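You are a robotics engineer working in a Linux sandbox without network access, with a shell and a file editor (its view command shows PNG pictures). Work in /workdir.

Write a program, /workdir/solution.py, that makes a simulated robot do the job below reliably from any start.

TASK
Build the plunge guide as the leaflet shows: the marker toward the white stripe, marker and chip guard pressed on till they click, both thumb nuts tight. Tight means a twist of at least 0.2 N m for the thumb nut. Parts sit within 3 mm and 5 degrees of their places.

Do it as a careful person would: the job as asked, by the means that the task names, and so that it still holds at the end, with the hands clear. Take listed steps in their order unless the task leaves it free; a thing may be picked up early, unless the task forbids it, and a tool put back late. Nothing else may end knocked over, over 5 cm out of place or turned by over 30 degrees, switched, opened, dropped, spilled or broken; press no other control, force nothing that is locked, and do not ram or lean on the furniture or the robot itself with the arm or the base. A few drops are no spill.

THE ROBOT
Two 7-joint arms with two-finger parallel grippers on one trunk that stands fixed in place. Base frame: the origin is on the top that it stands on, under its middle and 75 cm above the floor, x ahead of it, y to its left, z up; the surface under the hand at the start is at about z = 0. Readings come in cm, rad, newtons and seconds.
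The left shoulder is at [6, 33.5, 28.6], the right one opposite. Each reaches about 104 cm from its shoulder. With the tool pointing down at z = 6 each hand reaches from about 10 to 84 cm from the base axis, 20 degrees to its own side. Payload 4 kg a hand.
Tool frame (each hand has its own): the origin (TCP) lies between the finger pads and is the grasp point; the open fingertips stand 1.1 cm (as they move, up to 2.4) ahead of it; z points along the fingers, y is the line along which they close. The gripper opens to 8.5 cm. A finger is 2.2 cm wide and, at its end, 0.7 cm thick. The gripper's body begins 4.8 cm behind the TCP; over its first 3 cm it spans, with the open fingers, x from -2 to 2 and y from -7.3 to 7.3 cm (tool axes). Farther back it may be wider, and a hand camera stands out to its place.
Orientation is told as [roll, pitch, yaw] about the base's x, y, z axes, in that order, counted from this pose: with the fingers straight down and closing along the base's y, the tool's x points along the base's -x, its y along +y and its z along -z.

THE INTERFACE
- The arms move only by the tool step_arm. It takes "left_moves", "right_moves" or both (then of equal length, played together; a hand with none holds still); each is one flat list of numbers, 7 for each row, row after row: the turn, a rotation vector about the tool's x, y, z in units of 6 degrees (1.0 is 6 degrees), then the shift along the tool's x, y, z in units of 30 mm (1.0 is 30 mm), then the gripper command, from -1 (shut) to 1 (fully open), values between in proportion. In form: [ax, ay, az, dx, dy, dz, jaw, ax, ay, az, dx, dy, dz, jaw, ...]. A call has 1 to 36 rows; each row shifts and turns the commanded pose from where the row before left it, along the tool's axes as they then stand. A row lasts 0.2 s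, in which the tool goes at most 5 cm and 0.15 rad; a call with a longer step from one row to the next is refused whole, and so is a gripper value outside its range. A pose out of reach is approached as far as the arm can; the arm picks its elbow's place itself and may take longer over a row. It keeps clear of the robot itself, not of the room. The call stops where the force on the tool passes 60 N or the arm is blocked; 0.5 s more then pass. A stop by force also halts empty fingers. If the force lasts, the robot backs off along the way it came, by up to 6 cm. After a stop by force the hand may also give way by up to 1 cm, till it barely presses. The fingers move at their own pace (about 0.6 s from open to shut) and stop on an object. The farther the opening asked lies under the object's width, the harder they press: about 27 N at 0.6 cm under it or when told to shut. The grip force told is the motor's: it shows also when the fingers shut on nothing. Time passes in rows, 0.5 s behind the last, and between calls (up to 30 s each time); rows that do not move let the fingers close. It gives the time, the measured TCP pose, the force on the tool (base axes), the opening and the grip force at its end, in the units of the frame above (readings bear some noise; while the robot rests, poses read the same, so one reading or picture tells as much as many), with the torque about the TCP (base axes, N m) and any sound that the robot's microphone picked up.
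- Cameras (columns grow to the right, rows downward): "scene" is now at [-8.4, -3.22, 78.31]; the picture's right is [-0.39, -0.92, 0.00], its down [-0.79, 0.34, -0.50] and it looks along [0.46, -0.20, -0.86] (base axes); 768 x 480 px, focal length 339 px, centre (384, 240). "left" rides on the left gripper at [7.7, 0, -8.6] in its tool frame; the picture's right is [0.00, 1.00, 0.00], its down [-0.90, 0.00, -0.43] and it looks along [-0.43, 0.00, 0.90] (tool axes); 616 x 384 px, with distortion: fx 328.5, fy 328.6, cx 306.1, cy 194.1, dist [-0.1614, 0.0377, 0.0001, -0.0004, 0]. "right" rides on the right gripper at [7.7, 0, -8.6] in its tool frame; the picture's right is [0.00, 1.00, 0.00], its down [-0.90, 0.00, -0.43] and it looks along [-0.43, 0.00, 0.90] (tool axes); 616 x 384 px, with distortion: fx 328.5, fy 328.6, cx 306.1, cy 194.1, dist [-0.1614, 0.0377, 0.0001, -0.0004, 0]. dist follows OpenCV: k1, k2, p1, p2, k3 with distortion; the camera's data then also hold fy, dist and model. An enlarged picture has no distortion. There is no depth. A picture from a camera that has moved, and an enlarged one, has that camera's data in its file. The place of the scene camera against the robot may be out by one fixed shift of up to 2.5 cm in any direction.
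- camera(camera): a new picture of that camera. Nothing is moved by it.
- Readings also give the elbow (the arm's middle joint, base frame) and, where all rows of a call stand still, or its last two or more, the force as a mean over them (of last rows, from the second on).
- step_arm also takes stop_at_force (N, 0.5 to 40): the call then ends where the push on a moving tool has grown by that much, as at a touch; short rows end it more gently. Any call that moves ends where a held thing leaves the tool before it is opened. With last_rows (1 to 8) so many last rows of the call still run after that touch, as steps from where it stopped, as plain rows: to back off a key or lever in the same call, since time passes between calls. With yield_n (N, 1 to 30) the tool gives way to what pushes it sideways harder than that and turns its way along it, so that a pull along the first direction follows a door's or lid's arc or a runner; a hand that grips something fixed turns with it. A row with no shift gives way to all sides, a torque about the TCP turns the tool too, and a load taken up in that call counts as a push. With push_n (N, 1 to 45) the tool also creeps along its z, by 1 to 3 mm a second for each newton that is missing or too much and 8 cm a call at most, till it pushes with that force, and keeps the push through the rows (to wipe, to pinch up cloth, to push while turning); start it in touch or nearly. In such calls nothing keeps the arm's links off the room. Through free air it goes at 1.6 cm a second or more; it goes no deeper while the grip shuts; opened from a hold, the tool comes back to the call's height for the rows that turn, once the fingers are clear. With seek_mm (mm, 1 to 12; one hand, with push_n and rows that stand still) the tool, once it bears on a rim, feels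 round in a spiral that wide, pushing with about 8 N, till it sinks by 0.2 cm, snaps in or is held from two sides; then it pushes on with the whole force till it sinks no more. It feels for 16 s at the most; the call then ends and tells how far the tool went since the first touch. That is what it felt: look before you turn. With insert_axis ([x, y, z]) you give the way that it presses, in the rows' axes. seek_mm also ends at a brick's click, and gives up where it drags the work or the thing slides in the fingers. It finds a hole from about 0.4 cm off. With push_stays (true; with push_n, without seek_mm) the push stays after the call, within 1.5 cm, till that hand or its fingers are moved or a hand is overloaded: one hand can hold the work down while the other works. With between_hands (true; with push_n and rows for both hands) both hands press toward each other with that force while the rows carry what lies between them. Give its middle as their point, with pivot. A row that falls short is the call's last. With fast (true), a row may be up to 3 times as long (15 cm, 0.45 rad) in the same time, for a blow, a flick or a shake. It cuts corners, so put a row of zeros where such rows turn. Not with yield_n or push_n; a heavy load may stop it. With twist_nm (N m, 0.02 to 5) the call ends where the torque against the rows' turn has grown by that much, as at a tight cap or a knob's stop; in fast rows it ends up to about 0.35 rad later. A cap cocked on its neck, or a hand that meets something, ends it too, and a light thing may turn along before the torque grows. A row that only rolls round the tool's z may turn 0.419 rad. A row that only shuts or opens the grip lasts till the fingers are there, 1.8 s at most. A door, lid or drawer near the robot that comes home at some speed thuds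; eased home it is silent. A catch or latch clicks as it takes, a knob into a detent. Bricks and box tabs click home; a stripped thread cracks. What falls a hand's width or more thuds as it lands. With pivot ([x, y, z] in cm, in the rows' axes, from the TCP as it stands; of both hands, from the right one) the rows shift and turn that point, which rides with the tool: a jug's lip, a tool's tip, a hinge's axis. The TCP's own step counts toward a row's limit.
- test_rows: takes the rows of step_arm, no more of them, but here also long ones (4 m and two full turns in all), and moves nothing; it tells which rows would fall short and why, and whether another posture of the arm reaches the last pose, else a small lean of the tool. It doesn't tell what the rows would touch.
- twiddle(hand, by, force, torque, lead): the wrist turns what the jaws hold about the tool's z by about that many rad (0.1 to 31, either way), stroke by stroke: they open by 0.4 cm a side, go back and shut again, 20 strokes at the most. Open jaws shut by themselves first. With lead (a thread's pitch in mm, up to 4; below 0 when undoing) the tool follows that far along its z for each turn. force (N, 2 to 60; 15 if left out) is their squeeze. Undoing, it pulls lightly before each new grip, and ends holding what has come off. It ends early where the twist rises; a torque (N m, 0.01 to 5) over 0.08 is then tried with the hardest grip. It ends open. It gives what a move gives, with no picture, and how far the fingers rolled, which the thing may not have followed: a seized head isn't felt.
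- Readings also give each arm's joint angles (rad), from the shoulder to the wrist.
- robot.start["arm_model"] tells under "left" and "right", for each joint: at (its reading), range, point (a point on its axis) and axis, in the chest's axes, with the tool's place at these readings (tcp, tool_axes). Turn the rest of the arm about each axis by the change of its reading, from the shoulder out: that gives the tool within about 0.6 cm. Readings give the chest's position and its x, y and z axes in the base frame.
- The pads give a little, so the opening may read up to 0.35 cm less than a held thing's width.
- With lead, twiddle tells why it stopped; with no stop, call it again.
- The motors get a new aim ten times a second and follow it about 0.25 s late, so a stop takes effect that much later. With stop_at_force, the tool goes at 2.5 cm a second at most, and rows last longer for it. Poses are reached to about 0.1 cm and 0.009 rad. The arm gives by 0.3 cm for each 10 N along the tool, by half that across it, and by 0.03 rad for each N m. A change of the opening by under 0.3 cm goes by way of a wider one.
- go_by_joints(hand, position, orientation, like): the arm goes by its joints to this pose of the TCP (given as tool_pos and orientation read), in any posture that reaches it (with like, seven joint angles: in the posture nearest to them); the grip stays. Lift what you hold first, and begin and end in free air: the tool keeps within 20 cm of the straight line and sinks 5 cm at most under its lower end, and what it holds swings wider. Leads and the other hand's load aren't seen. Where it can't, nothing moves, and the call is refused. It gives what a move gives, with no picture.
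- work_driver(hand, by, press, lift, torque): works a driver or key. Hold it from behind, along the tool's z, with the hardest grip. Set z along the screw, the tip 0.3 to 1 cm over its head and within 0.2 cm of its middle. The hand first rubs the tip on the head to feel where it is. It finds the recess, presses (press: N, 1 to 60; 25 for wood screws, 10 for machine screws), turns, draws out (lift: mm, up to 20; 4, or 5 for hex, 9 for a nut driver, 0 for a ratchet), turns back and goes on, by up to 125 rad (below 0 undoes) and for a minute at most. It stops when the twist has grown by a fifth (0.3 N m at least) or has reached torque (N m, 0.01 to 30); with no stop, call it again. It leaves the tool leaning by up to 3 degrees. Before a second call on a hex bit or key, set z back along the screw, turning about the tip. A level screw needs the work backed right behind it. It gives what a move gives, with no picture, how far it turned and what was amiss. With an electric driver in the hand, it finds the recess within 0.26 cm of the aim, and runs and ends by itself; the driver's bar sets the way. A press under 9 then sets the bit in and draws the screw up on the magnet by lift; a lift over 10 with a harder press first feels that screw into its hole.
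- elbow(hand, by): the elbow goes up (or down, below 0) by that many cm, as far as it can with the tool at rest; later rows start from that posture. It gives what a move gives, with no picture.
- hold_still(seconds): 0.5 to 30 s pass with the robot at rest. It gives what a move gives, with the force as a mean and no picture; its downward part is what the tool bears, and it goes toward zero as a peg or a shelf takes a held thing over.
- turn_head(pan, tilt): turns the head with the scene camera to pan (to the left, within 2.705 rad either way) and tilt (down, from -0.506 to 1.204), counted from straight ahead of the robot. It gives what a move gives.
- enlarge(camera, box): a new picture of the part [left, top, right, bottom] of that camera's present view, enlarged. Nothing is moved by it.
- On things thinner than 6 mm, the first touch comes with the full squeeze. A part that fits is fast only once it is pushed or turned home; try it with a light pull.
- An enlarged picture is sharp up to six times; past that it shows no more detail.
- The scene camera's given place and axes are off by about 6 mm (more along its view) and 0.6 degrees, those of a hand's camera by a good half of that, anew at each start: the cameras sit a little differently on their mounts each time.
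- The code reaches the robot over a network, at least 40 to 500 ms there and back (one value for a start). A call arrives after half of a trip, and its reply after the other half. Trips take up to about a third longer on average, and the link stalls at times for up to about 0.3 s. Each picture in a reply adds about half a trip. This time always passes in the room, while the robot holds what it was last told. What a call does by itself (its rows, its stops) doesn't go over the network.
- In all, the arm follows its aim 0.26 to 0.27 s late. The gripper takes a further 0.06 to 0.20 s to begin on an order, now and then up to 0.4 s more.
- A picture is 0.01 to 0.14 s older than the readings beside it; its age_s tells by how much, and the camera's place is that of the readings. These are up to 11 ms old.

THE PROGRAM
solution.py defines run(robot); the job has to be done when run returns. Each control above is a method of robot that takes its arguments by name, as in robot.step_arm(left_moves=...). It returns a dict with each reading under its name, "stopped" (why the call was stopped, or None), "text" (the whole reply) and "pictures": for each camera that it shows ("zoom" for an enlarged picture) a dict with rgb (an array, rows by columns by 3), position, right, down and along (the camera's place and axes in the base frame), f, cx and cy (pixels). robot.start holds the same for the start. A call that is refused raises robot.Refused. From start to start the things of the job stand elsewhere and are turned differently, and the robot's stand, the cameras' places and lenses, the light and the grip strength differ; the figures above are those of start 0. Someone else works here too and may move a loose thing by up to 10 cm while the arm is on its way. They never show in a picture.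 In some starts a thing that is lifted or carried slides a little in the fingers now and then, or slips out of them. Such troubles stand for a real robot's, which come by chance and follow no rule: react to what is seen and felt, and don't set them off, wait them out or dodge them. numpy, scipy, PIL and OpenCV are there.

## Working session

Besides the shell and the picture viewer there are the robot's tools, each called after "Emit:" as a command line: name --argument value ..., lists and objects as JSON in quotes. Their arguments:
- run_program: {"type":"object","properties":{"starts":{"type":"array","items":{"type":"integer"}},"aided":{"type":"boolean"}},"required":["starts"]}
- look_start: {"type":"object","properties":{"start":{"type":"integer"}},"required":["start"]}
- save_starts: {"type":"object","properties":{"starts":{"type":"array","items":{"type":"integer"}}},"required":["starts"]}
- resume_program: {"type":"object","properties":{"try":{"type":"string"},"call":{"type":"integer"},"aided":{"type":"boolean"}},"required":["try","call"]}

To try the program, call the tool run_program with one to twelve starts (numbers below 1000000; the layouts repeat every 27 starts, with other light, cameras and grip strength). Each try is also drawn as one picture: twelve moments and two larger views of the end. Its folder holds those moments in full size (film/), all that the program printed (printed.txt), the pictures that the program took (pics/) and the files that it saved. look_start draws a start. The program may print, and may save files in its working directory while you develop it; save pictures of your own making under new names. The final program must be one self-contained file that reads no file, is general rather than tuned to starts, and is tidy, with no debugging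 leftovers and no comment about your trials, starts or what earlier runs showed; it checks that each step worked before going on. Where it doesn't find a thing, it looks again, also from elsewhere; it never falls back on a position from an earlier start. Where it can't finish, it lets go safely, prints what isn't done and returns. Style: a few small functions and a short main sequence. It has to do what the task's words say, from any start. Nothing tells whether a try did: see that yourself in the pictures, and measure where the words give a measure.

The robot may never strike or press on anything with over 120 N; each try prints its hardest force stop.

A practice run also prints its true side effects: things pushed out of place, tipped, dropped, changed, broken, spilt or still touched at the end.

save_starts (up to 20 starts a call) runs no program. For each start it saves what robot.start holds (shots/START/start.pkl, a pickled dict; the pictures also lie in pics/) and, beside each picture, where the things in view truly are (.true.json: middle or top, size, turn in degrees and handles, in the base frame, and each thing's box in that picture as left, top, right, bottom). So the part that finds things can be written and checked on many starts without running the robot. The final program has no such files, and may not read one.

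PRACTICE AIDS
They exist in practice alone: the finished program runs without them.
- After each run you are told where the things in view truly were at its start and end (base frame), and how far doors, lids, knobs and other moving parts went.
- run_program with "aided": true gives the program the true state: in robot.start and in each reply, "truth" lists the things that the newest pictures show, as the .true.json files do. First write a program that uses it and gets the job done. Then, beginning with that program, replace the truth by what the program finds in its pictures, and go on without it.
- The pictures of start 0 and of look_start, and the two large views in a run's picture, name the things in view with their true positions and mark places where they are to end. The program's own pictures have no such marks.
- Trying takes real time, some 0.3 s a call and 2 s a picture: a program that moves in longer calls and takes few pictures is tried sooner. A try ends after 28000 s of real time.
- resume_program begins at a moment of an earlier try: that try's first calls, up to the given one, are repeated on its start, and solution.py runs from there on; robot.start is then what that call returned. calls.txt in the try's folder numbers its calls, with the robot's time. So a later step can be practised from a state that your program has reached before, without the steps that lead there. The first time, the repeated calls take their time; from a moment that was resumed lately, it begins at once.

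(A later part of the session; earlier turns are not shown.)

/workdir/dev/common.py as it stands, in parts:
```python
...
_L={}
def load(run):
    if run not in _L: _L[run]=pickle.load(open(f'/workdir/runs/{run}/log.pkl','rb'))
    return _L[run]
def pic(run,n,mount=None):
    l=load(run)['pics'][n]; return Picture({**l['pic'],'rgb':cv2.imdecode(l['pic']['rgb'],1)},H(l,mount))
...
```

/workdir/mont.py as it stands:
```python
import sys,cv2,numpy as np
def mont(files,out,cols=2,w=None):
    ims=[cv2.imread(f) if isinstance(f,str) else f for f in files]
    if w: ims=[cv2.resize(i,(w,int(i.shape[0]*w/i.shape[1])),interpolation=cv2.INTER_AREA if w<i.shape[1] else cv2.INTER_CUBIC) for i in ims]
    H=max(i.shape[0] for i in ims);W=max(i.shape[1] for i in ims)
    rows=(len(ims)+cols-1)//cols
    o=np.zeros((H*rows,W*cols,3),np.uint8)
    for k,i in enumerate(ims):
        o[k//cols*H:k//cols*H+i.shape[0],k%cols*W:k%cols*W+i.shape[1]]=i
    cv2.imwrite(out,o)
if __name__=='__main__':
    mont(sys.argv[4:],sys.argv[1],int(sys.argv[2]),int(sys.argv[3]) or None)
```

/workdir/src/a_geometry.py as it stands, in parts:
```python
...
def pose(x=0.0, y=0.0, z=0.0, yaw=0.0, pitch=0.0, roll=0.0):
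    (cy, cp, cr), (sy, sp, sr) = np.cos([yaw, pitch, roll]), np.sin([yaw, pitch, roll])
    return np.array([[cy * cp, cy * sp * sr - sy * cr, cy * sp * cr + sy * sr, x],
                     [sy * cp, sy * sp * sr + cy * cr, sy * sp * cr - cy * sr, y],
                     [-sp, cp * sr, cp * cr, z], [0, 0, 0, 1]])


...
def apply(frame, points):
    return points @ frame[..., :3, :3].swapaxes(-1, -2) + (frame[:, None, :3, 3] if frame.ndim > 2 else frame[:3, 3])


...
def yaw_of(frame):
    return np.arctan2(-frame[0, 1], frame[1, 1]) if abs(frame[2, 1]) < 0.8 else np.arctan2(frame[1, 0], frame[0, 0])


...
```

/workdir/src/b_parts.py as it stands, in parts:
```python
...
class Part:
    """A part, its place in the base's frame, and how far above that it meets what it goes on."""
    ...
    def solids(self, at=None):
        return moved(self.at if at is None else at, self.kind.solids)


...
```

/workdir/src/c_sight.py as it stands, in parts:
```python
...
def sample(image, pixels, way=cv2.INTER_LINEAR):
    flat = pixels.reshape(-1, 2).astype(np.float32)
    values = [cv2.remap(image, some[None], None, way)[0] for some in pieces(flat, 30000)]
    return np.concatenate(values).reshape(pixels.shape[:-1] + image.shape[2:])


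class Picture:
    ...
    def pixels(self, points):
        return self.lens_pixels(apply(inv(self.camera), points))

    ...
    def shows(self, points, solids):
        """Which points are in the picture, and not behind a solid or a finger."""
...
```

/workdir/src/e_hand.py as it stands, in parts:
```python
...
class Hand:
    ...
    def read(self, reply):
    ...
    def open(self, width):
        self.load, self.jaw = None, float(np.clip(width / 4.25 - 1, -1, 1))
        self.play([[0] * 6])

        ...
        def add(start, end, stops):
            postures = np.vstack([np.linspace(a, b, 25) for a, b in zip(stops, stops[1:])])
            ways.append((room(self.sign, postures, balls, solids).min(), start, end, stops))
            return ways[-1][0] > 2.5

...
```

Emit:
run_program --starts '[1,3,5,8,13,15,18,20]' --aided true

```text
start 1: the program ran to its end; ended at 1029 s after 559 calls; force stops 0; side effects: guide bearing was dropped, not set down; guide carriage was dropped, not set down; guide nut was dropped, not set down; picture: runs/029_start1/film.png
truly, at the start (base frame, cm): plunge guide base middle [21.8, 0.5, 8.6], turned -97.0 degrees; drill bush middle [12.3, 6.8, 1.4], turned -95.0 degrees; green spring middle [28.7, 14.6, 2.8], turned -65.0 degrees; green spring middle [16.8, 14.4, 2.8], turned -56.0 degrees; guide carriage middle [16.8, -18.8, 1.5], turned -73.0 degrees; flanged bearing middle [10.7, 22.7, 1.2], turned -69.0 degrees; drill spindle middle [27.2, 32.2, 7.8], turned -83.0 degrees; guide bridge middle [29.5, -36.9, 1.6], turned -16.0 degrees; chip guard middle [9.0, 14.4, 1.7], turned -108.0 degrees; tracking marker middle [13.3, -31.4, 1.7], turned -84.0 degrees; thumb nut middle [29.0, -13.3,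 0.9], turned -87.0 degrees; thumb nut middle [26.9, -22.4, 0.9], turned -69.0 degrees; leaflet middle [50.3, -2.5, 13.3], turned -111.0 degrees; spindle stand middle [27.2, 32.1, 3.0], turned -83.0 degrees; bridge rest middle [29.5, -36.9, 0.5], turned -18.0 degrees
truly, at the end (base frame, cm): plunge guide base middle [21.8, 0.5, 8.6], turned -97.0 degrees; drill bush middle [21.8, 0.5, 1.8], turned -57.0 degrees; green spring middle [21.1, -4.9, 4.6], turned 157.0 degrees; green spring middle [22.5, 5.9, 4.6], turned -70.0 degrees; guide carriage middle [20.2, 0.7, 8.8], turned -97.0 degrees; flanged bearing middle [21.8, 0.5, 10.3], turned 131.0 degrees; drill spindle middle [21.8, 0.5, 9.7], turned -159.0 degrees; guide bridge middle [21.8, 0.5, 15.6], turned 83.0 degrees; chip guard middle [21.8, 0.5, 3.5], turned -130.0 degrees; tracking marker middle [17.8, 1.0, 10.2], turned -62.0 degrees; thumb nut middle [22.5, 6.0, 17.7], turned -13.0 degrees; thumb nut middle [21.1, -4.9, 17.7], turned -44.0 degrees
the spring slipped out; looking again
the carriage slipped out; looking again
the bearing slipped out; looking again
the bridge slipped out; looking again
the thumb nut slipped out; looking again

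start 3: the program ran to its end; ended at 1204 s after 681 calls; force stops 0; side effects: none; picture: runs/029_start3/film.png
truly, at the start (base frame, cm): plunge guide base middle [23.4, 8.2, 8.6], turned -93.0 degrees; drill bush middle [12.4, 10.6, 1.4], turned -65.0 degrees; green spring middle [22.5, 22.0, 2.8], turned -72.0 degrees; green spring middle [33.1, 18.4, 2.8], turned -25.0 degrees; guide carriage middle [22.6, -9.9, 1.5], turned -93.0 degrees; drill spindle middle [37.1, 34.4, 7.8], turned -52.0 degrees; guide bridge middle [28.3, -24.3, 1.6], turned 12.0 degrees; chip guard middle [8.0, 18.7, 1.7], turned -96.0 degrees; tracking marker middle [13.2, -27.7, 1.7], turned -127.0 degrees; thumb nut middle [34.2, -2.3, 0.9], turned -106.0 degrees; thumb nut middle [30.4, -7.7, 0.9], turned -82.0 degrees; spindle stand middle [37.2, 34.3, 3.0], turned -52.0 degrees; leaflet middle [51.8, 4.4, 13.3], turned -102.0 degrees; bridge rest middle [28.3, -24.3, 0.5], turned 10.0 degrees
truly, at the end (base frame, cm): plunge guide base middle [23.4, 8.2, 8.6], turned -93.0 degrees; drill bush middle [23.4, 8.2, 1.8], turned -97.0 degrees; green spring middle [23.7, 13.7, 4.6], turned -173.0 degrees; green spring middle [23.1, 2.7, 4.6], turned 75.0 degrees; guide carriage middle [21.8, 8.3, 8.8], turned -93.0 degrees; flanged bearing middle [23.4, 8.2, 10.3], turned -137.0 degrees; drill spindle middle [23.4, 8.2, 9.7], turned -108.0 degrees; guide bridge middle [23.4, 8.2, 15.6], turned -93.0 degrees; chip guard middle [23.4, 8.2, 3.5], turned 12.0 degrees; tracking marker middle [19.4, 8.4, 10.2], turned 20.0 degrees; thumb nut middle [23.1, 2.7, 17.7], turned -26.0 degrees; thumb nut middle [23.7, 13.7, 17.7], turned 22.0 degrees
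the chip guard slipped out; looking again
the chip guard slipped out; looking again
the spring slipped out; looking again
the spring slipped out; looking again
the spring slipped out; looking again
the spring slipped out; looking again
the carriage slipped out; looking again
the thumb nut slipped out; looking again
the thumb nut slipped out; looking again

start 5: the program ran to its end; ended at 2246 s after 868 calls; force stops 0; side effects: none; picture: runs/029_start5/film.png
truly, at the start (base frame, cm): plunge guide base middle [26.5, 18.1, 8.6], turned -80.0 degrees; drill bush middle [14.0, 26.7, 1.4], turned -80.0 degrees; green spring middle [30.8, 30.6, 2.8], turned -75.0 degrees; green spring middle [20.8, 33.1, 2.8], turned 8.0 degrees; guide carriage middle [16.0, -0.8, 1.5], turned -86.0 degrees; drill spindle middle [36.4, 43.8, 7.8], turned -85.0 degrees; guide bridge middle [25.9, -16.2, 1.6], turned -4.0 degrees; chip guard middle [26.5, 41.2, 1.7], turned -54.0 degrees; tracking marker middle [30.7, -10.6, 1.7], turned -119.0 degrees; thumb nut middle [30.8, 4.0, 0.9], turned -121.0 degrees; thumb nut middle [30.2, -4.7, 0.9], turned -101.0 degrees; leaflet middle [50.5, 14.9, 13.3], turned -103.0 degrees; spindle stand middle [36.4, 43.7, 3.0], turned -85.0 degrees; bridge rest middle [25.9, -16.2, 0.5], turned -6.0 degrees
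truly, at the end (base frame, cm): plunge guide base middle [26.5, 18.0, 8.6], turned -80.0 degrees; drill bush middle [26.4, 18.1, 1.8], turned 9.0 degrees; green spring middle [27.3, 12.6, 4.6], turned -80.0 degrees; green spring middle [25.6, 23.5, 4.6], turned -3.0 degrees; guide carriage middle [24.9, 17.8, 8.8], turned -80.0 degrees; flanged bearing middle [19.0, 37.4, 1.2], turned 177.0 degrees; drill spindle middle [36.4, 43.8, 7.8], turned -85.0 degrees; guide bridge middle [25.9, -16.2, 1.6], turned -4.0 degrees; chip guard middle [26.5, 18.0, 3.5], turned -30.0 degrees; tracking marker middle [22.5, 17.4, 10.2], turned -154.0 degrees; thumb nut middle [30.8, 4.0, 0.9], turned -121.0 degrees; thumb nut middle [30.2, -4.7, 0.9], turned -101.0 degrees
the drill bush slipped out; looking again
the drill bush slipped out; looking again
the left arm has no free way; looking again
the carriage slipped out; looking again
the bearing slipped out; looking again
the bearing slipped out; looking again
the fingers missed the bearing; looking again
the fingers missed the bearing; looking again
the fingers missed the bearing; looking again
the fingers missed the bearing; looking again
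the fingers missed the bearing; looking again
the fingers missed the bearing; looking again
the fingers missed the bearing; looking again
the fingers missed the bearing; looking again
the fingers missed the bearing; looking again
the fingers missed the bearing; looking again
the fingers missed the bearing; looking again
the fingers missed the bearing; looking again
the bearing can't be fitted; not done: bearing, spindle, bridge, thumb nut, thumb nut

start 8: the program ran to its end; ended at 980 s after 527 calls; force stops 0; side effects: none; picture: runs/029_start8/film.png
truly, at the start (base frame, cm): plunge guide base middle [25.6, 2.3, 8.6], turned -88.0 degrees; drill bush middle [22.0, 15.4, 1.4], turned -61.0 degrees; green spring middle [16.6, 19.6, 2.8], turned -56.0 degrees; green spring middle [29.8, 23.7, 2.8], turned 12.0 degrees; guide carriage middle [22.0, -16.4, 1.5], turned -88.0 degrees; flanged bearing middle [17.3, 36.6, 1.2], turned -101.0 degrees; drill spindle middle [32.0, 33.3, 7.8], turned -57.0 degrees; guide bridge middle [33.6, -31.6, 1.6], turned 1.0 degrees; chip guard middle [8.5, 14.9, 1.7], turned -58.0 degrees; tracking marker middle [30.6, -25.2, 1.7], turned -61.0 degrees; thumb nut middle [29.8, -12.0, 0.9], turned -72.0 degrees; thumb nut middle [35.5, -13.5, 0.9], turned -119.0 degrees; spindle stand middle [32.0, 33.2, 3.0], turned -57.0 degrees; leaflet middle [49.0, 1.9, 13.3], turned -91.0 degrees; bridge rest middle [33.6, -31.6, 0.5], turned -1.0 degrees
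truly, at the end (base frame, cm): plunge guide base middle [25.6, 2.3, 8.6], turned -88.0 degrees; drill bush middle [25.6, 2.3, 1.8], turned -88.0 degrees; green spring middle [25.4, 7.8, 4.6], turned -76.0 degrees; green spring middle [25.8, -3.2, 4.6], turned 9.0 degrees; guide carriage middle [24.1, 2.2, 8.8], turned -88.0 degrees; flanged bearing middle [17.3, 36.6, 1.2], turned -101.0 degrees; drill spindle middle [32.0, 33.3, 7.8], turned -57.0 degrees; guide bridge middle [33.6, -31.6, 1.6], turned 1.0 degrees; chip guard middle [25.6, 2.3, 3.5], turned -71.0 degrees; tracking marker middle [9.1, -34.8, 0.9], turned -57.0 degrees; thumb nut middle [29.8, -12.0, 0.9], turned -72.0 degrees; thumb nut middle [35.5, -13.5, 0.9], turned -119.0 degrees
the fingers missed the chip guard; looking again
the marker slipped out; looking again
the marker isn't where it was; looking again
the marker isn't where it was; looking again
no hand can take the marker to its place; looking again
no hand can take the marker to its place; looking again
no hand can take the marker to its place; looking again
no hand can take the marker to its place; looking again
no hand can take the marker to its place; looking again
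no hand can take the marker to its place; looking again
no hand can take the marker to its place; looking again
no hand can take the marker to its place; looking again
no hand can take the marker to its place; looking again
no hand can take the marker to its place; looking again
the marker can't be fitted; not done: marker, bearing, spindle, bridge, thumb nut, thumb nut

start 13: the program ran to its end; ended at 2260 s after 1265 calls; force stops 0; side effects: none; picture: runs/029_start13/film.png
truly, at the start (base frame, cm): plunge guide base middle [24.2, 10.8, 8.6], turned -87.0 degrees; drill bush middle [14.2, 16.5, 1.4], turned -75.0 degrees; green spring middle [25.7, 23.2, 2.8], turned -76.0 degrees; green spring middle [14.4, 29.2, 2.8], turned -54.0 degrees; guide carriage middle [13.0, -7.8, 1.5], turned -95.0 degrees; flanged bearing middle [19.5, 43.0, 1.2], turned -117.0 degrees; drill spindle middle [28.4, 36.6, 7.8], turned -89.0 degrees; guide bridge middle [17.2, -20.1, 1.6], turned 11.0 degrees; chip guard middle [29.6, 29.3, 1.7], turned -86.0 degrees; tracking marker middle [25.1, -27.8, 1.7], turned -121.0 degrees; thumb nut middle [24.2, -2.0, 0.9], turned -72.0 degrees; thumb nut middle [28.1, -16.8, 0.9], turned -121.0 degrees; leaflet middle [49.3, 11.1, 13.3], turned -74.0 degrees; spindle stand middle [28.4, 36.4, 3.0], turned -89.0 degrees; bridge rest middle [17.2, -20.1, 0.5], turned 9.0 degrees
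truly, at the end (base frame, cm): plunge guide base middle [24.4, 10.4, 8.6], turned -87.0 degrees; drill bush middle [24.4, 10.3, 1.8], turned -84.0 degrees; green spring middle [24.1, 15.9, 4.6], turned -86.0 degrees; green spring middle [24.8, 4.8, 4.6], turned 35.0 degrees; guide carriage middle [26.0, 10.5, 8.8], turned 93.0 degrees; flanged bearing middle [19.5, 43.0, 1.2], turned -117.0 degrees; drill spindle middle [28.4, 36.6, 7.8], turned -89.0 degrees; guide bridge middle [17.2, -20.1, 1.6], turned 11.0 degrees; chip guard middle [24.4, 10.4, 3.5], turned 171.0 degrees; tracking marker middle [25.7, -27.1, 1.7], turned 44.0 degrees; thumb nut middle [24.2, -2.0, 0.9], turned -72.0 degrees; thumb nut middle [28.1, -16.8, 0.9], turned -121.0 degrees
the drill bush isn't seen in its place; looking again
the chip guard slipped out; looking again
the carriage slipped out; looking again
the marker doesn't go home; looking again
the marker doesn't go home; looking again
the marker doesn't go home; looking again
the marker doesn't go home; looking again
the marker doesn't go home; looking again
the marker doesn't go home; looking again
the marker doesn't go home; looking again
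the marker doesn't go home; looking again
the marker doesn't go home; looking again
the marker doesn't go home; looking again
the marker doesn't go home; looking again
the marker doesn't go home; looking again
the marker doesn't go home; looking again
the marker doesn't go home; looking again
the marker can't be fitted; not done: marker, bearing, spindle, bridge, thumb nut, thumb nut

start 15: the program ran to its end; ended at 1712 s after 940 calls; force stops 0; side effects: none; picture: runs/029_start15/film.png
truly, at the start (base frame, cm): plunge guide base middle [25.3, 10.6, 8.6], turned -89.0 degrees; drill bush middle [7.7, 13.9, 1.4], turned -65.0 degrees; green spring middle [27.0, 23.5, 2.8], turned -112.0 degrees; green spring middle [20.0, 23.4, 2.8], turned -9.0 degrees; guide carriage middle [12.8, -4.4, 1.5], turned -96.0 degrees; flanged bearing middle [16.8, 37.0, 1.2], turned -78.0 degrees; drill spindle middle [38.7, 38.8, 7.8], turned -54.0 degrees; guide bridge middle [24.4, -23.3, 1.6], turned -31.0 degrees; chip guard middle [24.4, 33.7, 1.7], turned -92.0 degrees; tracking marker middle [28.2, -33.1, 1.7], turned -106.0 degrees; thumb nut middle [21.8, -0.9, 0.9], turned -93.0 degrees; thumb nut middle [25.8, -11.2, 0.9], turned -66.0 degrees; leaflet middle [49.6, 9.4, 13.3], turned -73.0 degrees; spindle stand middle [38.8, 38.7, 3.0], turned -54.0 degrees; bridge rest middle [24.4, -23.3, 0.5], turned -33.0 degrees
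truly, at the end (base frame, cm): plunge guide base middle [25.3, 10.6, 8.6], turned -89.0 degrees; drill bush middle [25.3, 10.6, 1.8], turned -111.0 degrees; green spring middle [25.3, 16.1, 4.6], turned -105.0 degrees; green spring middle [25.4, 5.0, 4.6], turned -33.0 degrees; guide carriage middle [26.9, 10.6, 8.8], turned 91.0 degrees; flanged bearing middle [16.8, 37.0, 1.2], turned -78.0 degrees; drill spindle middle [38.7, 38.8, 7.8], turned -54.0 degrees; guide bridge middle [24.4, -23.3, 1.6], turned -31.0 degrees; chip guard middle [25.3, 10.6, 3.5], turned -122.0 degrees; tracking marker middle [36.3, -7.0, 1.7], turned -171.0 degrees; thumb nut middle [26.7, -6.8, 0.9], turned -89.0 degrees; thumb nut middle [25.8, -11.2, 0.9], turned -66.0 degrees
the carriage slipped out; looking again
the marker doesn't go home; looking again
the marker doesn't go home; looking again
the marker doesn't go home; looking again
the marker slipped out; looking again
the left arm has no free way; looking again
the marker doesn't go home; looking again
the marker doesn't go home; looking again
the marker doesn't go home; looking again
the marker doesn't go home; looking again
the marker doesn't go home; looking again
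the marker doesn't go home; looking again
the marker can't be fitted; not done: marker, bearing, spindle, bridge, thumb nut, thumb nut

start 18: the program ran to its end; ended at 1032 s after 554 calls; force stops 0; side effects: none; picture: runs/029_start18/film.png
truly, at the start (base frame, cm): plunge guide base middle [23.0, 9.4, 8.6], turned -113.0 degrees; drill bush middle [11.5, 17.6, 1.4], turned -99.0 degrees; green spring middle [34.8, 16.0, 2.8], turned -95.0 degrees; green spring middle [35.4, 28.7, 2.8], turned -36.0 degrees; guide carriage middle [19.5, -12.5, 1.5], turned -101.0 degrees; flanged bearing middle [24.5, 43.5, 1.2], turned -115.0 degrees; drill spindle middle [33.8, 38.3, 7.8], turned -94.0 degrees; guide bridge middle [32.3, -28.1, 1.6], turned 21.0 degrees; chip guard middle [19.0, 34.5, 1.7], turned -98.0 degrees; tracking marker middle [10.1, -24.1, 1.7], turned -75.0 degrees; thumb nut middle [35.7, 0.0, 0.9], turned -66.0 degrees; thumb nut middle [30.9, -14.1, 0.9], turned -75.0 degrees; leaflet middle [53.5, 8.1, 13.3], turned -95.0 degrees; spindle stand middle [33.8, 38.2, 3.0], turned -94.0 degrees; bridge rest middle [32.3, -28.1, 0.5], turned 19.0 degrees
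truly, at the end (base frame, cm): plunge guide base middle [23.0, 9.4, 8.6], turned -113.0 degrees; drill bush middle [22.9, 9.4, 1.8], turned -96.0 degrees; green spring middle [20.8, 4.4, 4.6], turned -93.0 degrees; green spring middle [25.2, 14.5, 4.6], turned -18.0 degrees; guide carriage middle [21.5, 10.1, 8.8], turned -113.0 degrees; flanged bearing middle [23.0, 9.4, 10.3], turned -123.0 degrees; drill spindle middle [23.0, 9.4, 9.7], turned -154.0 degrees; guide bridge middle [23.0, 9.4, 15.6], turned 67.0 degrees; chip guard middle [23.0, 9.4, 3.5], turned 11.0 degrees; tracking marker middle [19.3, 11.0, 10.2], turned 52.0 degrees; thumb nut middle [20.8, 4.4, 17.7], turned 1.0 degrees; thumb nut middle [25.1, 14.5, 17.7], turned 20.0 degrees
the drill bush slipped out; looking again
the drill bush isn't well in the fingers; looking again
the spindle slipped out; looking again
the thumb nut slipped out; looking again
the thumb nut slipped out; looking again

start 20: the program ran to its end; ended at 1705 s after 1190 calls; force stops 0; side effects: none; picture: runs/029_start20/film.png
truly, at the start (base frame, cm): plunge guide base middle [26.9, -10.1, 8.6], turned -84.0 degrees; drill bush middle [14.2, -0.6, 1.4], turned -122.0 degrees; green spring middle [19.7, 4.9, 2.8], turned -60.0 degrees; green spring middle [26.1, 12.1, 2.8], turned -41.0 degrees; guide carriage middle [9.3, -16.6, 1.5], turned -128.0 degrees; flanged bearing middle [9.2, 15.5, 1.2], turned -126.0 degrees; drill spindle middle [28.3, 22.7, 7.8], turned -101.0 degrees; guide bridge middle [19.9, -33.7, 1.6], turned 36.0 degrees; chip guard middle [16.3, 11.4, 1.7], turned -91.0 degrees; tracking marker middle [26.9, -51.8, 1.7], turned -58.0 degrees; thumb nut middle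 [31.1, -26.0, 0.9], turned -99.0 degrees; thumb nut middle [36.7, -35.7, 0.9], turned -112.0 degrees; leaflet middle [49.3, -6.2, 13.3], turned -103.0 degrees; spindle stand middle [28.3, 22.6, 3.0], turned -101.0 degrees; bridge rest middle [19.9, -33.7, 0.5], turned 34.0 degrees
truly, at the end (base frame, cm): plunge guide base middle [26.9, -10.1, 8.6], turned -84.0 degrees; drill bush middle [27.0, -10.1, 1.8], turned -12.0 degrees; green spring middle [26.3, -4.6, 4.6], turned -84.0 degrees; green spring middle [27.4, -15.6, 4.6], turned -61.0 degrees; guide carriage middle [28.5, -9.9, 8.8], turned 96.0 degrees; flanged bearing middle [9.2, 15.5, 1.2], turned -126.0 degrees; drill spindle middle [28.3, 22.7, 7.8], turned -101.0 degrees; guide bridge middle [19.9, -33.7, 1.6], turned 36.0 degrees; chip guard middle [26.9, -10.1, 3.5], turned -83.0 degrees; tracking marker middle [28.3, -51.1, 1.7], turned 106.0 degrees; thumb nut middle [31.1, -26.0, 0.9], turned -99.0 degrees; thumb nut middle [36.7, -35.7, 0.9], turned -112.0 degrees
the fingers missed the chip guard; looking again
the carriage slipped out; looking again
the marker doesn't go home; looking again
the marker doesn't go home; looking again
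the marker doesn't go home; looking again
the marker doesn't go home; looking again
the marker doesn't go home; looking again
the marker doesn't go home; looking again
the marker doesn't go home; looking again
the marker doesn't go home; looking again
the marker doesn't go home; looking again
the marker doesn't go home; looking again
the marker doesn't go home; looking again
the marker doesn't go home; looking again
the marker doesn't go home; looking again
the marker doesn't go home; looking again
the marker can't be fitted; not done: marker, bearing, spindle, bridge, thumb nut, thumb nut
```

```bash
cd /workdir && cp old/solution_026.py solution.py && for s in 13 15 20; do echo == $s; awk '/DROP carriage/{p=1} p&&/carriage/{print} /inspect .* carriage done/{if(p) exit}' runs/029_start$s/log.txt | cut -c1-175 | head -34; done
```

```text
== 13
[205 374s] DROP carriage [17.6 -3.3  9.1]
[206 375s] put left TROUBLE the carriage slipped out
[206 375s] RELEASE the carriage slipped out
[215 386s]   fit#77 carriage l 0.29 at [24.97  9.79  7.3 ] p0 d [ 0.01 -0.02  0.  ] [ 0.   0.  -0.3] true-off [ 5.47 13.4   6.3 ] tilt 8 yaw -6.1
[216 386s]   fit#78 carriage r 0.25 at [24.49 10.53  7.3 ] p0 d [-0.01 -0.01  0.  ] [ 0.   0.  -0.2] true-off [ 4.99 14.15  6.3 ] tilt 8 yaw -5.9
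[217 386s]   fit#79 carriage l 0.47 at [18.79 -3.9   0.  ] p0 d [-0.06  0.    0.  ] [0.  0.  0.9] true-off [-0.66 -0.59 -1.  ] tilt 8 yaw 5.2
[217 386s]   fit#80 carriage l 0.30 at [18.31 -3.02  1.96] p90 d [-0.13  0.    0.1 ] [ 0.   0.6 -0. ] true-off [1.87 0.99 1.06] tilt 8 yaw 2.8
[217 386s]   fit#81 carriage l 0.79 at [19.34 -3.34  0.96] p8 d [ 0.02 -0.03 -0.01] [2.  0.2 0.4] true-off [-0.16 -0.1  -0.11] tilt 8 yaw -0.1
[217 386s]   fit#82 carriage l 0.72 at [20.15 -1.9   2.74] p10 d [-0.06  0.03 -0.04] [ 2.9  2.5 -1. ] true-off [0.63 1.33 1.64] tilt 8 yaw -1.7
[217 386s]   fit#83 carriage l 0.40 at [18.89 -3.97  0.04] p1 d [-0.15 -0.04  0.04] [1.1 0.5 0.6] true-off [-0.58 -0.68 -1.  ] tilt 8 yaw 4.9
[217 386s]   fit#84 carriage l 0.32 at [20.03 -1.28  2.72] p9 d [ 0.07  0.06 -0.05] [4.6 0.4 0.5] true-off [0.45 2.04 1.58] tilt 8 yaw 10.1
[217 386s]   fit#85 carriage l 0.81 at [19.37 -3.29  1.03] p8 d [ 0.03 -0.02 -0.03] [ 0.1  0.1 -0.1] true-off [-0.13 -0.04 -0.05] tilt 8 yaw -0.2
[217 386s]   fit#86 carriage l 0.76 at [20.25 -1.82  2.84] p11 d [ 0.06  0.11 -0.02] [ 2.2  2.2 -1.4] true-off [0.69 1.41 1.7 ] tilt 8 yaw -1.8
[217 386s]   fit#87 carriage l 0.52 at [19.91 -2.96  1.4 ] p12 d [-0.03 -0.18  0.01] [-4.3  0.6 -0.7] true-off [0.25 0.25 0.11] tilt 8 yaw -0.2
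[217 386s]   fit#88 carriage l 0.77 at [19.45 -3.13  1.23] p8 d [ 0.02  0.36 -0.02] [11.5  0.5 -0.9] true-off [-0.04  0.11  0.16] tilt 8 yaw -0.3
[217 386s]   fit#89 carriage l 0.46 at [18.79 -3.9   0.  ] p0 d [-0.06  0.02  0.  ] [0.  0.  0.7] true-off [-0.66 -0.6  -1.  ] tilt 8 yaw 5.2
[217 386s]   fit#90 carriage l 0.40 at [18.38 -3.05  1.96] p90 d [-0.06  0.    0.11] [ 0.  -0.1  0. ] true-off [1.94 0.98 1.06] tilt 8 yaw 3.7
[218 386s]   fit#91 carriage r 0.26 at [18.94 -3.43  0.  ] p0 d [0.05 0.01 0.  ] [ 0.   0.  -0.1] true-off [ 0.51 -1.24 -1.  ] tilt 8 yaw 61.4
[219 386s]   fit#92 carriage l 0.19 at [22.57 -6.53  0.  ] p0 d [-0.02 -0.02  0.  ] [ 0.   0.  -0.3] true-off [ 6.13 -3.49 -1.  ] tilt 8 yaw 146.5
[220 386s]   fit#93 carriage l 0.31 at [22.27 -5.64  0.  ] p0 d [-0.03 -0.01  0.  ] [ 0.  0. -0.] true-off [ 2.94 -1.22 -1.  ] tilt 8 yaw -35.8
[221 386s]   fit#94 carriage l 0.35 at [18.84  2.84  3.76] p90 d [-0.12  0.    0.07] [ 0.  -0.4  0. ] true-off [2.44 6.64 2.86] tilt 8 yaw -5.1
[221 386s]   fit#95 carriage l 0.19 at [20.55  1.44  1.8 ] p0 d [ 0.14 -0.04  0.  ] [0.  0.  0.1] true-off [1.07 4.89 0.8 ] tilt 8 yaw 0.1
[222 386s]   fit#96 carriage l 0.36 at [21.75  2.    1.8 ] p0 d [-0.02 -0.03  0.  ] [ 0.  0. -0.] true-off [2.42 6.41 0.8 ] tilt 8 yaw -35.4
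[222 386s] plan carriage done right 10 cost 4.8 via [ 38.    -21.007   0.   ] cpu 3.2
[226 412s]   fit#97 carriage r 0.82 at [19.43 -3.23  1.03] p8 d [ 0.03 -0.01  0.  ] [ 0.  -0.  -0.2] true-off [-0.08  0.01 -0.05] tilt 8 yaw -0.4
[227 412s]   fit#98 carriage r 0.47 at [19.37 -3.88  0.  ] p0 d [ 0.   -0.03  0.  ] [0.  0.  0.1] true-off [-0.11 -0.43 -1.  ] tilt 8 yaw -0.1
[227 412s]   fit#99 carriage r 0.91 at [19.4  -3.12  1.23] p9 d [-0.15  0.06  0.13] [-0.1  0.7 -0.2] true-off [-0.1   0.11  0.15] tilt 8 yaw -0.4
[227 412s]   fit#100 carriage r 0.65 at [19.33 -3.61  0.36] p4 d [-0.15 -0.1   0.17] [-1.9  3.9  0.1] true-off [-0.14 -0.28 -0.64] tilt 8 yaw 0.3
[227 412s]   fit#101 carriage r 0.90 at [19.47 -2.93  1.55] p11 d [ 0.59  0.15 -0.33] [ 1.9 -5.4  0.1] true-off [-0.08  0.27  0.42] tilt 8 yaw -0.9
[227 412s]   fit#102 carriage r 0.38 at [19.72 -4.44  1.89] p18 d [ 0.08  0.18 -0.09] [ 3.7 -2.  -0.4] true-off [ 0.04 -0.62  0.66] tilt 8 yaw 1.3
[227 412s]   fit#103 carriage r 0.88 at [19.37 -3.1   1.26] p9 d [-0.07 -0.03  0.09] [-0.6  0.2  0. ] true-off [-0.11  0.12  0.2 ] tilt 8 yaw -0.3
[227 412s]   fit#104 carriage r 0.86 at [19.26 -3.07  1.34] p9 d [0.   0.48 0.02] [ 9.1  0.8 -0.5] true-off [-0.16  0.14  0.33] tilt 8 yaw -0.0
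[227 412s]   fit#105 carriage r 0.70 at [19.63 -2.85  1.56] p12 d [-0.04 -0.2   0.08] [-5.5  0.3  0.6] true-off [-0.01  0.38  0.3 ] tilt 8 yaw -1.3
[227 412s]   fit#106 carriage r 0.61 at [18.85 -2.88  1.64] p13 d [-0.09  0.66  0.15] [12.3  1.   1.3] true-off [-0.35  0.34  0.84] tilt 8 yaw 1.2
== 15
[163 277s] DROP carriage [22.2  3.  16.9]
[164 278s] put left TROUBLE the carriage slipped out
[164 278s] RELEASE the carriage slipped out
[172 289s]   fit#67 carriage l 0.37 at [25.43 10.25  7.3 ] p0 d [-0.01 -0.02  0.  ] [ 0.   0.  -0.2] true-off [7.43 9.33 6.4 ] tilt 15 yaw 10.6
[173 289s]   fit#68 carriage r 0.27 at [25.74 10.95  7.3 ] p0 d [-0.03  0.    0.  ] [ 0.   0.  -0.3] true-off [ 7.74 10.04  6.4 ] tilt 15 yaw 10.5
[174 289s]   fit#69 carriage l 0.31 at [20.96  2.73  1.8 ] p0 d [ 0.06 -0.    0.  ] [ 0.   0.  -0.1] true-off [3.13 2.56 0.9 ] tilt 15 yaw -16.9
[175 289s]   fit#70 carriage l 0.34 at [19.27  5.92  1.8 ] p0 d [-0.08 -0.01  0.  ] [ 0.   0.  -0.1] true-off [1.31 5.36 0.9 ] tilt 15 yaw -2.3
[175 289s]   fit#71 carriage l 0.37 at [19.39  6.13  3.76] p90 d [0.11 0.   0.03] [ 0.   0.4 -0. ] true-off [4.45 4.86 2.96] tilt 15 yaw -4.4
[176 289s]   fit#72 carriage l 0.35 at [16.78 -0.59  0.  ] p0 d [-0.   -0.01  0.  ] [ 0.   0.  -0.8] true-off [-1.2  -1.23 -0.9 ] tilt 15 yaw 0.8
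[176 289s]   fit#73 carriage l 0.28 at [16.5   0.29  1.96] p90 d [-0.04  0.    0.06] [ 0.  -0.1  0. ] true-off [ 1.59 -0.78  1.16] tilt 15 yaw 3.6
[176 289s]   fit#74 carriage l 0.91 at [18.1   0.34  1.01] p13 d [0.02 0.73 0.05] [12.  -1.6  0.7] true-off [-0.17 -0.36 -0.26] tilt 15 yaw -1.0
[176 289s]   fit#75 carriage l 0.58 at [18.69  1.68  2.73] p12 d [-0.03  0.43 -0.04] [ 8.5  0.4 -0.2] true-off [0.49 0.94 1.57] tilt 15 yaw -1.7
[176 289s]   fit#76 carriage l 0.57 at [17.47 -0.57 -0.01] p10 d [-0.06  0.61 -0.01] [10.2  2.  -0.3] true-off [-0.75 -1.26 -1.21] tilt 15 yaw 1.6
[176 289s]   fit#77 carriage l 0.33 at [19.16  3.23  3.71] p15 d [0.05 0.01 0.  ] [-0.2 -0.1 -0.6] true-off [1.12 2.17 2.77] tilt 15 yaw 1.5
[176 289s]   fit#78 carriage l 0.91 at [18.2   0.48  1.21] p14 d [-0.02  0.01  0.01] [ 0.2  0.2 -0.1] true-off [-0.07 -0.22 -0.07] tilt 15 yaw -1.2
[176 289s]   fit#79 carriage l 0.61 at [19.21  0.92  2.17] p23 d [-0.03 -0.04  0.  ] [-1.5  0.9 -2.2] true-off [0.78 0.29 0.56] tilt 15 yaw -3.2
[176 289s]   fit#80 carriage l 0.87 at [19.15  1.7   2.94] p17 d [ 0.11  0.06 -0.07] [ 2.5  2.  -1.3] true-off [0.83 1.01 1.58] tilt 15 yaw -2.7
[176 289s]   fit#81 carriage l 0.91 at [18.02  0.23  0.87] p13 d [-0.01  0.71  0.07] [11.3 -0.2  1.3] true-off [-0.25 -0.46 -0.4 ] tilt 15 yaw -0.9
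[176 289s]   fit#82 carriage l 0.28 at [16.89 -0.06  0.  ] p0 d [0.   0.01 0.  ] [0.  0.  0.1] true-off [-1.1  -0.79 -0.9 ] tilt 15 yaw 3.7
[176 289s]   fit#83 carriage l 0.29 at [16.44  0.06  1.96] p90 d [0.1  0.   0.03] [ 0.  -0.3  0. ] true-off [ 1.53 -1.    1.16] tilt 15 yaw 3.9
[176 289s] plan carriage done right 30 cost 7.3 via [ 38.    -21.094   0.   ] cpu 3.5
[180 311s]   fit#84 carriage r 0.91 at [18.23  0.72  1.21] p14 d [-0.01 -0.02  0.  ] [ 0.  -0.1 -0.4] true-off [-0.04  0.03 -0.07] tilt 15 yaw -1.6
[181 311s]   fit#85 carriage r 0.55 at [17.5  -0.19  0.  ] p0 d [0.01 0.01 0.  ] [ 0.   0.  -0.5] true-off [-0.47 -0.8  -0.9 ] tilt 15 yaw -0.7
[181 311s]   fit#86 carriage r 0.92 at [18.26  0.85  1.37] p14 d [-0.07  0.02  0.15] [ 0.4  0.6 -0.4] true-off [-0.02  0.15  0.08] tilt 15 yaw -1.7
[181 311s]   fit#87 carriage r 0.73 at [18.48  1.16  1.81] p19 d [ 0.74  0.17 -0.21] [ 4.4 -4.9  1. ] true-off [0.12 0.45 0.37] tilt 15 yaw -2.7
[181 311s]   fit#88 carriage r 0.69 at [18.2   0.55  1.14] p13 d [-0.53 -0.03  0.05] [-0.5  6.2  0.3] true-off [-0.06 -0.1  -0.12] tilt 15 yaw -1.5
[181 311s]   fit#89 carriage r 0.33 at [18.1  -0.07  1.5 ] p14 d [-0.29  0.03 -0.01] [ 1.2  5.1 -0.8] true-off [-0.14 -0.51  0.2 ] tilt 15 yaw -0.9
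[181 311s]   fit#90 carriage r 0.93 at [18.26  0.86  1.39] p14 d [-0.08  0.01  0.08] [ 0.   0.1 -0. ] true-off [-0.02  0.16  0.09] tilt 15 yaw -1.7
[181 311s]   fit#91 carriage r 0.85 at [18.18  0.8   1.28] p13 d [-0.14  0.38  0.33] [10.  -0.6 -0.8] true-off [-0.07  0.1   0.04] tilt 15 yaw -1.4
[181 311s]   fit#92 carriage r 0.59 at [18.82  1.58  2.24] p25 d [ 0.04  0.03 -0.01] [-0.1 -0.4 -1.3] true-off [0.37 0.97 0.56] tilt 15 yaw -3.1
[181 311s]   fit#93 carriage r 0.65 at [17.66  1.24  1.48] p7 d [-0.16  0.35  0.29] [ 8.2 -0.4  0.4] true-off [-0.29  0.43  0.63] tilt 15 yaw 0.1
[181 311s]   fit#94 carriage r 0.54 at [17.5  -0.19  0.  ] p0 d [0.   0.04 0.  ] [0. 0. 0.] true-off [-0.47 -0.8  -0.9 ] tilt 15 yaw -0.7
[186 323s]   fit#95 carriage r 0.85 at [18.22  0.69  1.21] p14 d [-0.03 -0.01 -0.  ] [-0.   0.   0.1] true-off [-0.06 -0.   -0.07] tilt 15 yaw -1.5
[186 323s]   fit#96 carriage r 0.95 at [18.26  0.84  1.31] p14 d [-0.17  0.03  0.07] [ 0.1  0.4 -0.1] true-off [-0.02  0.14  0.03] tilt 15 yaw -1.6
== 20
[189 296s] DROP carriage [ 15.  -15.7  16. ]
[190 297s] put left TROUBLE the carriage slipped out
[190 297s] RELEASE the carriage slipped out
[198 308s]   fit#78 carriage l 0.26 at [27.31 -9.85  7.3 ] p0 d [-0.05 -0.03  0.  ] [ 0.   0.  -0.3] true-off [11.92  4.89  7.3 ] tilt 0 yaw 53.9
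[199 308s]   fit#79 carriage r 0.26 at [26.64 -9.86  7.3 ] p0 d [-0.03 -0.03  0.  ] [ 0.   0.  -0.3] true-off [11.24  4.96  7.3 ] tilt 0 yaw 51.1
[200 308s]   fit#80 carriage l 0.67 at [ 14.92 -16.19   0.  ] p0 d [ 0.01 -0.06  0.  ] [0.  0.  0.5] true-off [ 2.19 -2.48  0.  ] tilt 0 yaw 179.9
[201 308s]   fit#81 carriage l 0.25 at [ 17.04 -14.75   0.  ] p0 d [-0.03 -0.02  0.  ] [ 0.   0.  -1.8] true-off [ 4.2  -1.14  0.  ] tilt 0 yaw 174.7
[202 308s]   fit#82 carriage l 0.31 at [ 21.56 -10.05   1.8 ] p0 d [ 0.03 -0.    0.  ] [ 0.   0.  -0.4] true-off [8.83 3.66 1.8 ] tilt 0 yaw 179.9
[203 308s]   fit#83 carriage l 0.27 at [ 21.72 -10.77   1.8 ] p0 d [-0.    0.03  0.  ] [ 0.   0.  -0.6] true-off [6.76 5.23 1.8 ] tilt 0 yaw 4.5
[204 308s]   fit#84 carriage l 0.17 at [ -3.58 -11.85   0.  ] p0 d [-0.05 -0.    0.  ] [0.  0.  0.1] true-off [-17.93   4.55   0.  ] tilt 0 yaw -22.0
[205 308s]   fit#85 carriage r 0.22 at [ 20.69 -11.9    3.76] p90 d [ 0.08  0.   -0.04] [ 0.   0.3 -0. ] true-off [8.38 3.16 3.86] tilt 0 yaw 54.1
[205 308s]   fit#86 carriage r 0.27 at [ 21.81 -11.3    1.8 ] p0 d [-0.04  0.04  0.  ] [ 0.   0.  -0.2] true-off [6.42 3.43 1.8 ] tilt 0 yaw 54.1
[205 308s] plan carriage done left 0 cost 2.2 via None cpu 0.0
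[210 321s]   fit#87 carriage l 0.85 at [ 14.91 -16.06   0.  ] p0 d [0.01 0.02 0.  ] [ 0.  0. -0.] true-off [ 2.18 -2.35  0.  ] tilt 0 yaw 179.9
[211 321s]   fit#88 carriage l 0.80 at [ 14.92 -16.11   0.  ] p0 d [ 0.06 -0.06  0.  ] [ 0.  0. -0.] true-off [ 2.18 -2.4   0.  ] tilt 0 yaw 179.9
[216 327s]   fit#89 carriage l 0.82 at [ 14.88 -16.03   0.  ] p0 d [-0.01 -0.01  0.  ] [0.  0.  0.4] true-off [ 2.15 -2.31  0.  ] tilt 0 yaw -179.7
[216 327s]   fit#90 carriage l 0.87 at [ 14.91 -16.     0.07] p0 d [0.05 0.   0.07] [ 0.  -0.3 -0. ] true-off [ 2.18 -2.29  0.07] tilt 0 yaw -179.7
[216 327s] take left carriage done w 4.01 q [-1.4  0.8  0.   1.7 -0.   0.7 -2.1] cpu 0.9
[222 341s]   fit#92 carriage l 0.90 at [ 27.09 -10.02  20.29] p0 d [0.02 0.01 0.02] [ 0.  -0.1 -0. ] true-off [-3.1  -0.39  0.19] tilt 0 yaw -179.7
[222 341s]   fit#93 carriage l 0.90 at [ 27.09 -10.02  20.29] p0 d [0.02 0.01 0.02] [ 0.  -0.1 -0. ] true-off [-3.1  -0.39  0.19] tilt 0 yaw -179.7
[234 358s]   fit#94 carriage l 0.64 at [ 27.01 -10.08   7.44] p0 d [0.01 0.   0.14] [ 0.  0. -0.] true-off [-3.08 -0.35  0.14] tilt 0 yaw -179.8
[234 358s] inspect left carriage done w 4.95 q [-1.1  0.5 -0.   1.5  0.   1.1  0.3] cpu 0.5
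```

```bash
cd /workdir && python3 dev/story.py 029 5 8 | cut -c1-170 | awk '/DROP bearing|DROP marker|^==/{p=1} /^==/{p=0;print} p' | head -70; grep -n "take .* bearing" runs/029_start5/log.txt | head -8 | cut -c1-140
```

```text
== 029_start5
   373 DROP bearing [18.5 40.6 18.2]
   374 RELEASE the bearing slipped out
      found #164 bearing 0.82 [20.93 36.47 1.6 ] p90 true-off [ 0.41 -0.06 0. ] tilt 90
   389 plan bearing done right 80 cost 14.3 via [19.151 40.544 1.6 ]
   401 > go_by_joints stopped (right hand): the held thing left the tool
   401 RELEASE the bearing slipped out
      found #186 bearing 0.99 [21.8 36.96 2.4 ] p180 true-off [ 0. -0.24 0. ] tilt 180
   414 plan bearing done right 180 cost 4.1 via [20. -0.305 2.4 ]
   423 RELEASE the fingers missed the bearing
      found #284 bearing 0.97 [21.78 37.02 2.4 ] p180 None
   472 plan bearing done right 180 cost 6.3 via [20. -0.305 2.4 ]
   481 RELEASE the fingers missed the bearing
      found #300 bearing 0.99 [21.81 36.97 2.4 ] p180 true-off [-0.09 -0.23 0. ] tilt 180
   493 plan bearing done left 163 cost 6.6 via [20. -0.305 2.4 ]
   502 RELEASE the fingers missed the bearing
      found #354 bearing 0.98 [21.5 36.68 2.4 ] p180 None
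   529 plan bearing done right 180 cost 8.2 via [20. -0.305 2.4 ]
   538 RELEASE the fingers missed the bearing
      found #386 bearing 0.82 [21.73 36.91 2.4 ] p180 true-off [0.23 0.11 0. ] tilt 180
   554 plan bearing done left 163 cost 8.6 via [20. -0.305 2.4 ]
   563 RELEASE the fingers missed the bearing
      found #440 bearing 0.99 [21.17 36.66 2.4 ] p180 true-off [-0.03 -0.24 0. ] tilt 180
   590 plan bearing done left 163 cost 10.7 via [20. -0.305 2.4 ]
   599 RELEASE the fingers missed the bearing
      found #490 bearing 0.97 [20.76 36.59 2.4 ] p180 None
   625 plan bearing done right 180 cost 11.6 via [20. -0.305 2.4 ]
   634 RELEASE the fingers missed the bearing
      found #540 bearing 0.98 [20.76 36.59 2.4 ] p180 true-off [-0.04 -0.21 0. ] tilt 180
   660 plan bearing done right 180 cost 13.7 via [20. -0.305 2.4 ]
   669 RELEASE the fingers missed the bearing
      found #594 bearing 0.97 [20.73 36.52 2.4 ] p180 true-off [ 0.03 -0.18 0. ] tilt 180
   696 plan bearing done left 146 cost 14.3 via [20. -0.305 2.4 ]
   705 RELEASE the fingers missed the bearing
      found #648 bearing 0.99 [20.17 36.54 2.4 ] p180 true-off [ 0.07 -0.26 0. ] tilt 180
   732 plan bearing done right 163 cost 15.9 via [20. -0.305 2.4 ]
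   741 > step_arm stopped in row 1 (right hand): the held thing left the tool
   741 RELEASE the fingers missed the bearing
      found #732 bearing 0.90 [20.13 36.77 2.4 ] p180 true-off [0.23 0.07 0. ] tilt 180
   781 plan bearing done left 146 cost 16.4 via [20. -0.305 2.4 ]
   790 RELEASE the fingers missed the bearing
      found #786 bearing 0.97 [19.22 36.73 2.4 ] p180 true-off [ 0.02 -0.27 0. ] tilt 180
   817 plan bearing done right 163 cost 17.9 via [20. -0.305 2.4 ]
   826 RELEASE the fingers missed the bearing
      found #870 bearing 0.92 [19.21 37.44 2.4 ] p180 true-off [0.21 0.04 0. ] tilt 180
   866 RELEASE the bearing can't be fitted
   868 END real 3258
== 029_start8
   233 DROP marker [ 30.7 -25. 18. ]
   234 RELEASE the marker slipped out
      found #122 marker 0.70 [23.87 -1.32 2.6 ] p87 true-off [13.11 33.28 1.8 ] tilt 86
   262 plan marker done left 54 cost 10.8 via [ 19.672 -14.232 0.799]
   269 RELEASE the marker isn't where it was
      found #288 marker 0.64 [21.95 -0.1 2.6 ] p87 true-off [12.7 36.36 1.8 ] tilt 86
   342 plan marker done right 90 cost 17.3 via [27.672 19.768 0.799]
   349 plan marker done right 90 cost 21.4 via [26.328 19.768 0.799]
   355 RELEASE the marker isn't where it was
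      found #588 marker 0.63 [23.85 0.84 2.6 ] p87 true-off [13.08 35.7 1.8 ] tilt 86
   475 RELEASE no hand can take the marker to its place
   525 RELEASE the marker can't be fitted
   527 END real 1517
221:[371 776s] take left bearing done w 3.19 q [1.1 0.5 0.  2.4 0.  0.4 0. ] cpu 0.3
259:[399 854s] take right bearing done w 3.15 q [ 1.3  1.1  0.   1.   0.1  1.  -0.7] cpu 3.4
286:[423 925s] take right bearing TROUBLE the fingers missed the bearing
389:[481 1111s] take right bearing TROUBLE the fingers missed the bearing
410:[502 1179s] take left bearing TROUBLE the fingers missed the bearing
468:[538 1292s] take right bearing TROUBLE the fingers missed the bearing
505:[563 1370s] take left bearing TROUBLE the fingers missed the bearing
563:[599 1476s] take left bearing TROUBLE the fingers missed the bearing
```

```bash
cd /workdir && cat > /tmp/tab.py <<'P'
exec(open('/workdir/dev/common.py').read())
TAB=np.array(list(product((-0.6,0.6),np.linspace(-4.8,-2.6,5),[1.05])))
TOP=np.array(list(product((-6.7,-4,-3,-2,2,3,4,6.7),(-1.3,0,1.3),[3.0])))
def tints(p,pts,solids):
    pts=pts[p.shows(pts,solids)]
    return -np.diff(np.log(sample(p.rgb,p.pixels(pts))+8)) if len(pts) else np.zeros((0,2))
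rows=[]; part=Part('carriage')
for run in [os.path.basename(r) for r in sorted(glob.glob('/workdir/runs/02[3589]_*'))]:
    if not os.path.exists(f'/workdir/runs/{run}/log.pkl'): continue
    L=load(run); seen=set()
    for i,f in enumerate(L['fits']):
        if f['name']=='carriage' and f['share']>0.62 and f['T'][2,2]>0.75 and f['pics'][0] not in seen:
            l=L['pics'][f['pics'][0]]; t=[t for t in l['truth'] or [] if t['name']=='guide carriage']
            if not t or t[0]['tilt']>40: continue
            T=f['T']; dy=(np.degrees(yaw_of(T))-t[0]['yaw']+180)%360-180
            if abs(dy)>90: T=T@pose(yaw=np.pi); dy=(dy+360)%360-180
            if abs(dy)>6 or norm(apply(T,np.array((0,-1.6,1.5)))-t[0]['centre'])>1.2: continue
            seen.add(f['pics'][0]); p=pic(run,f['pics'][0],f['mount']); oth=f['solids'][:-2] if tuple(f['spread'])!=(0.1,0.1,0.3,0,0,0) else f['solids']
            oth=[s for s in oth if not np.allclose(s[1][:2],(1.1,1.6))]
            r=[run,i]
            for F,pts in ((T,TOP),(T,TAB),(T@pose(yaw=np.pi),TAB)): r.append(tints(p,apply(F,pts),oth+part.solids(F)))
            rows.append(r)
    _L.clear()
pickle.dump(rows,open('/tmp/tab.pkl','wb')); print(len(rows))
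P
python3 /tmp/tab.py; python3 - <<'P'
import pickle,numpy as np
rows=pickle.load(open('/tmp/tab.pkl','rb')); o=np.array((0.41,0.72)); o/=np.linalg.norm(o)
b=[np.median(r[2]@o) for r in rows if len(r[2])]; print('bar',np.percentile(b,[0,5,50,95,100]).round(2))
for k,n in((3,'true'),(4,'false')):
    v=np.concatenate([r[k]@o for r in rows]); print(n,'abs',np.percentile(v,[0,1,5,25,50,75,95,99,100]).round(2), 'hidden',sum(len(r[k])==0 for r in rows))
    v=np.concatenate([r[k]@o-np.percentile(r[2]@o,30) for r in rows if len(r[2])]); print(n,'rel',np.percentile(v,[0,1,5,25,50,75,95,99,100]).round(2))
for thr in (0.25,0.35,0.45):
    s=np.array([[(2*(r[k]@o>np.percentile(r[2]@o,30)-thr)-1).sum()/10 for k in(3,4)] for r in rows if len(r[2])])
    d=s[:,0]-s[:,1]; print(thr,'wrong',(d<0).sum(),'tie',(d==0).sum(),'weak',(d<0.35).sum(),'true<0',(s[:,0]<-0.15).sum(),'of',len(d),[ (rows[i][0],rows[i][1],*s[i]) for i in np.where(d<0)[0]][:8])
P
```

```text
200
bar [0.68 0.81 1.13 1.29 1.34]
true abs [0.1  0.19 0.49 0.81 1.03 1.17 1.39 1.53 1.63] hidden 1
true rel [-1.12 -0.91 -0.55 -0.11 -0.02  0.08  0.28  0.47  0.67]
false abs [-0.34 -0.23 -0.17  0.12  0.17  0.21  0.28  0.97  1.27] hidden 0
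false rel [-1.45 -1.36 -1.27 -1.   -0.9  -0.71 -0.59  0.07  0.44]
0.25 wrong 0 tie 0 weak 4 true<0 5 of 200 []
0.35 wrong 0 tie 0 weak 1 true<0 0 of 200 []
0.45 wrong 0 tie 0 weak 2 true<0 0 of 200 []
```

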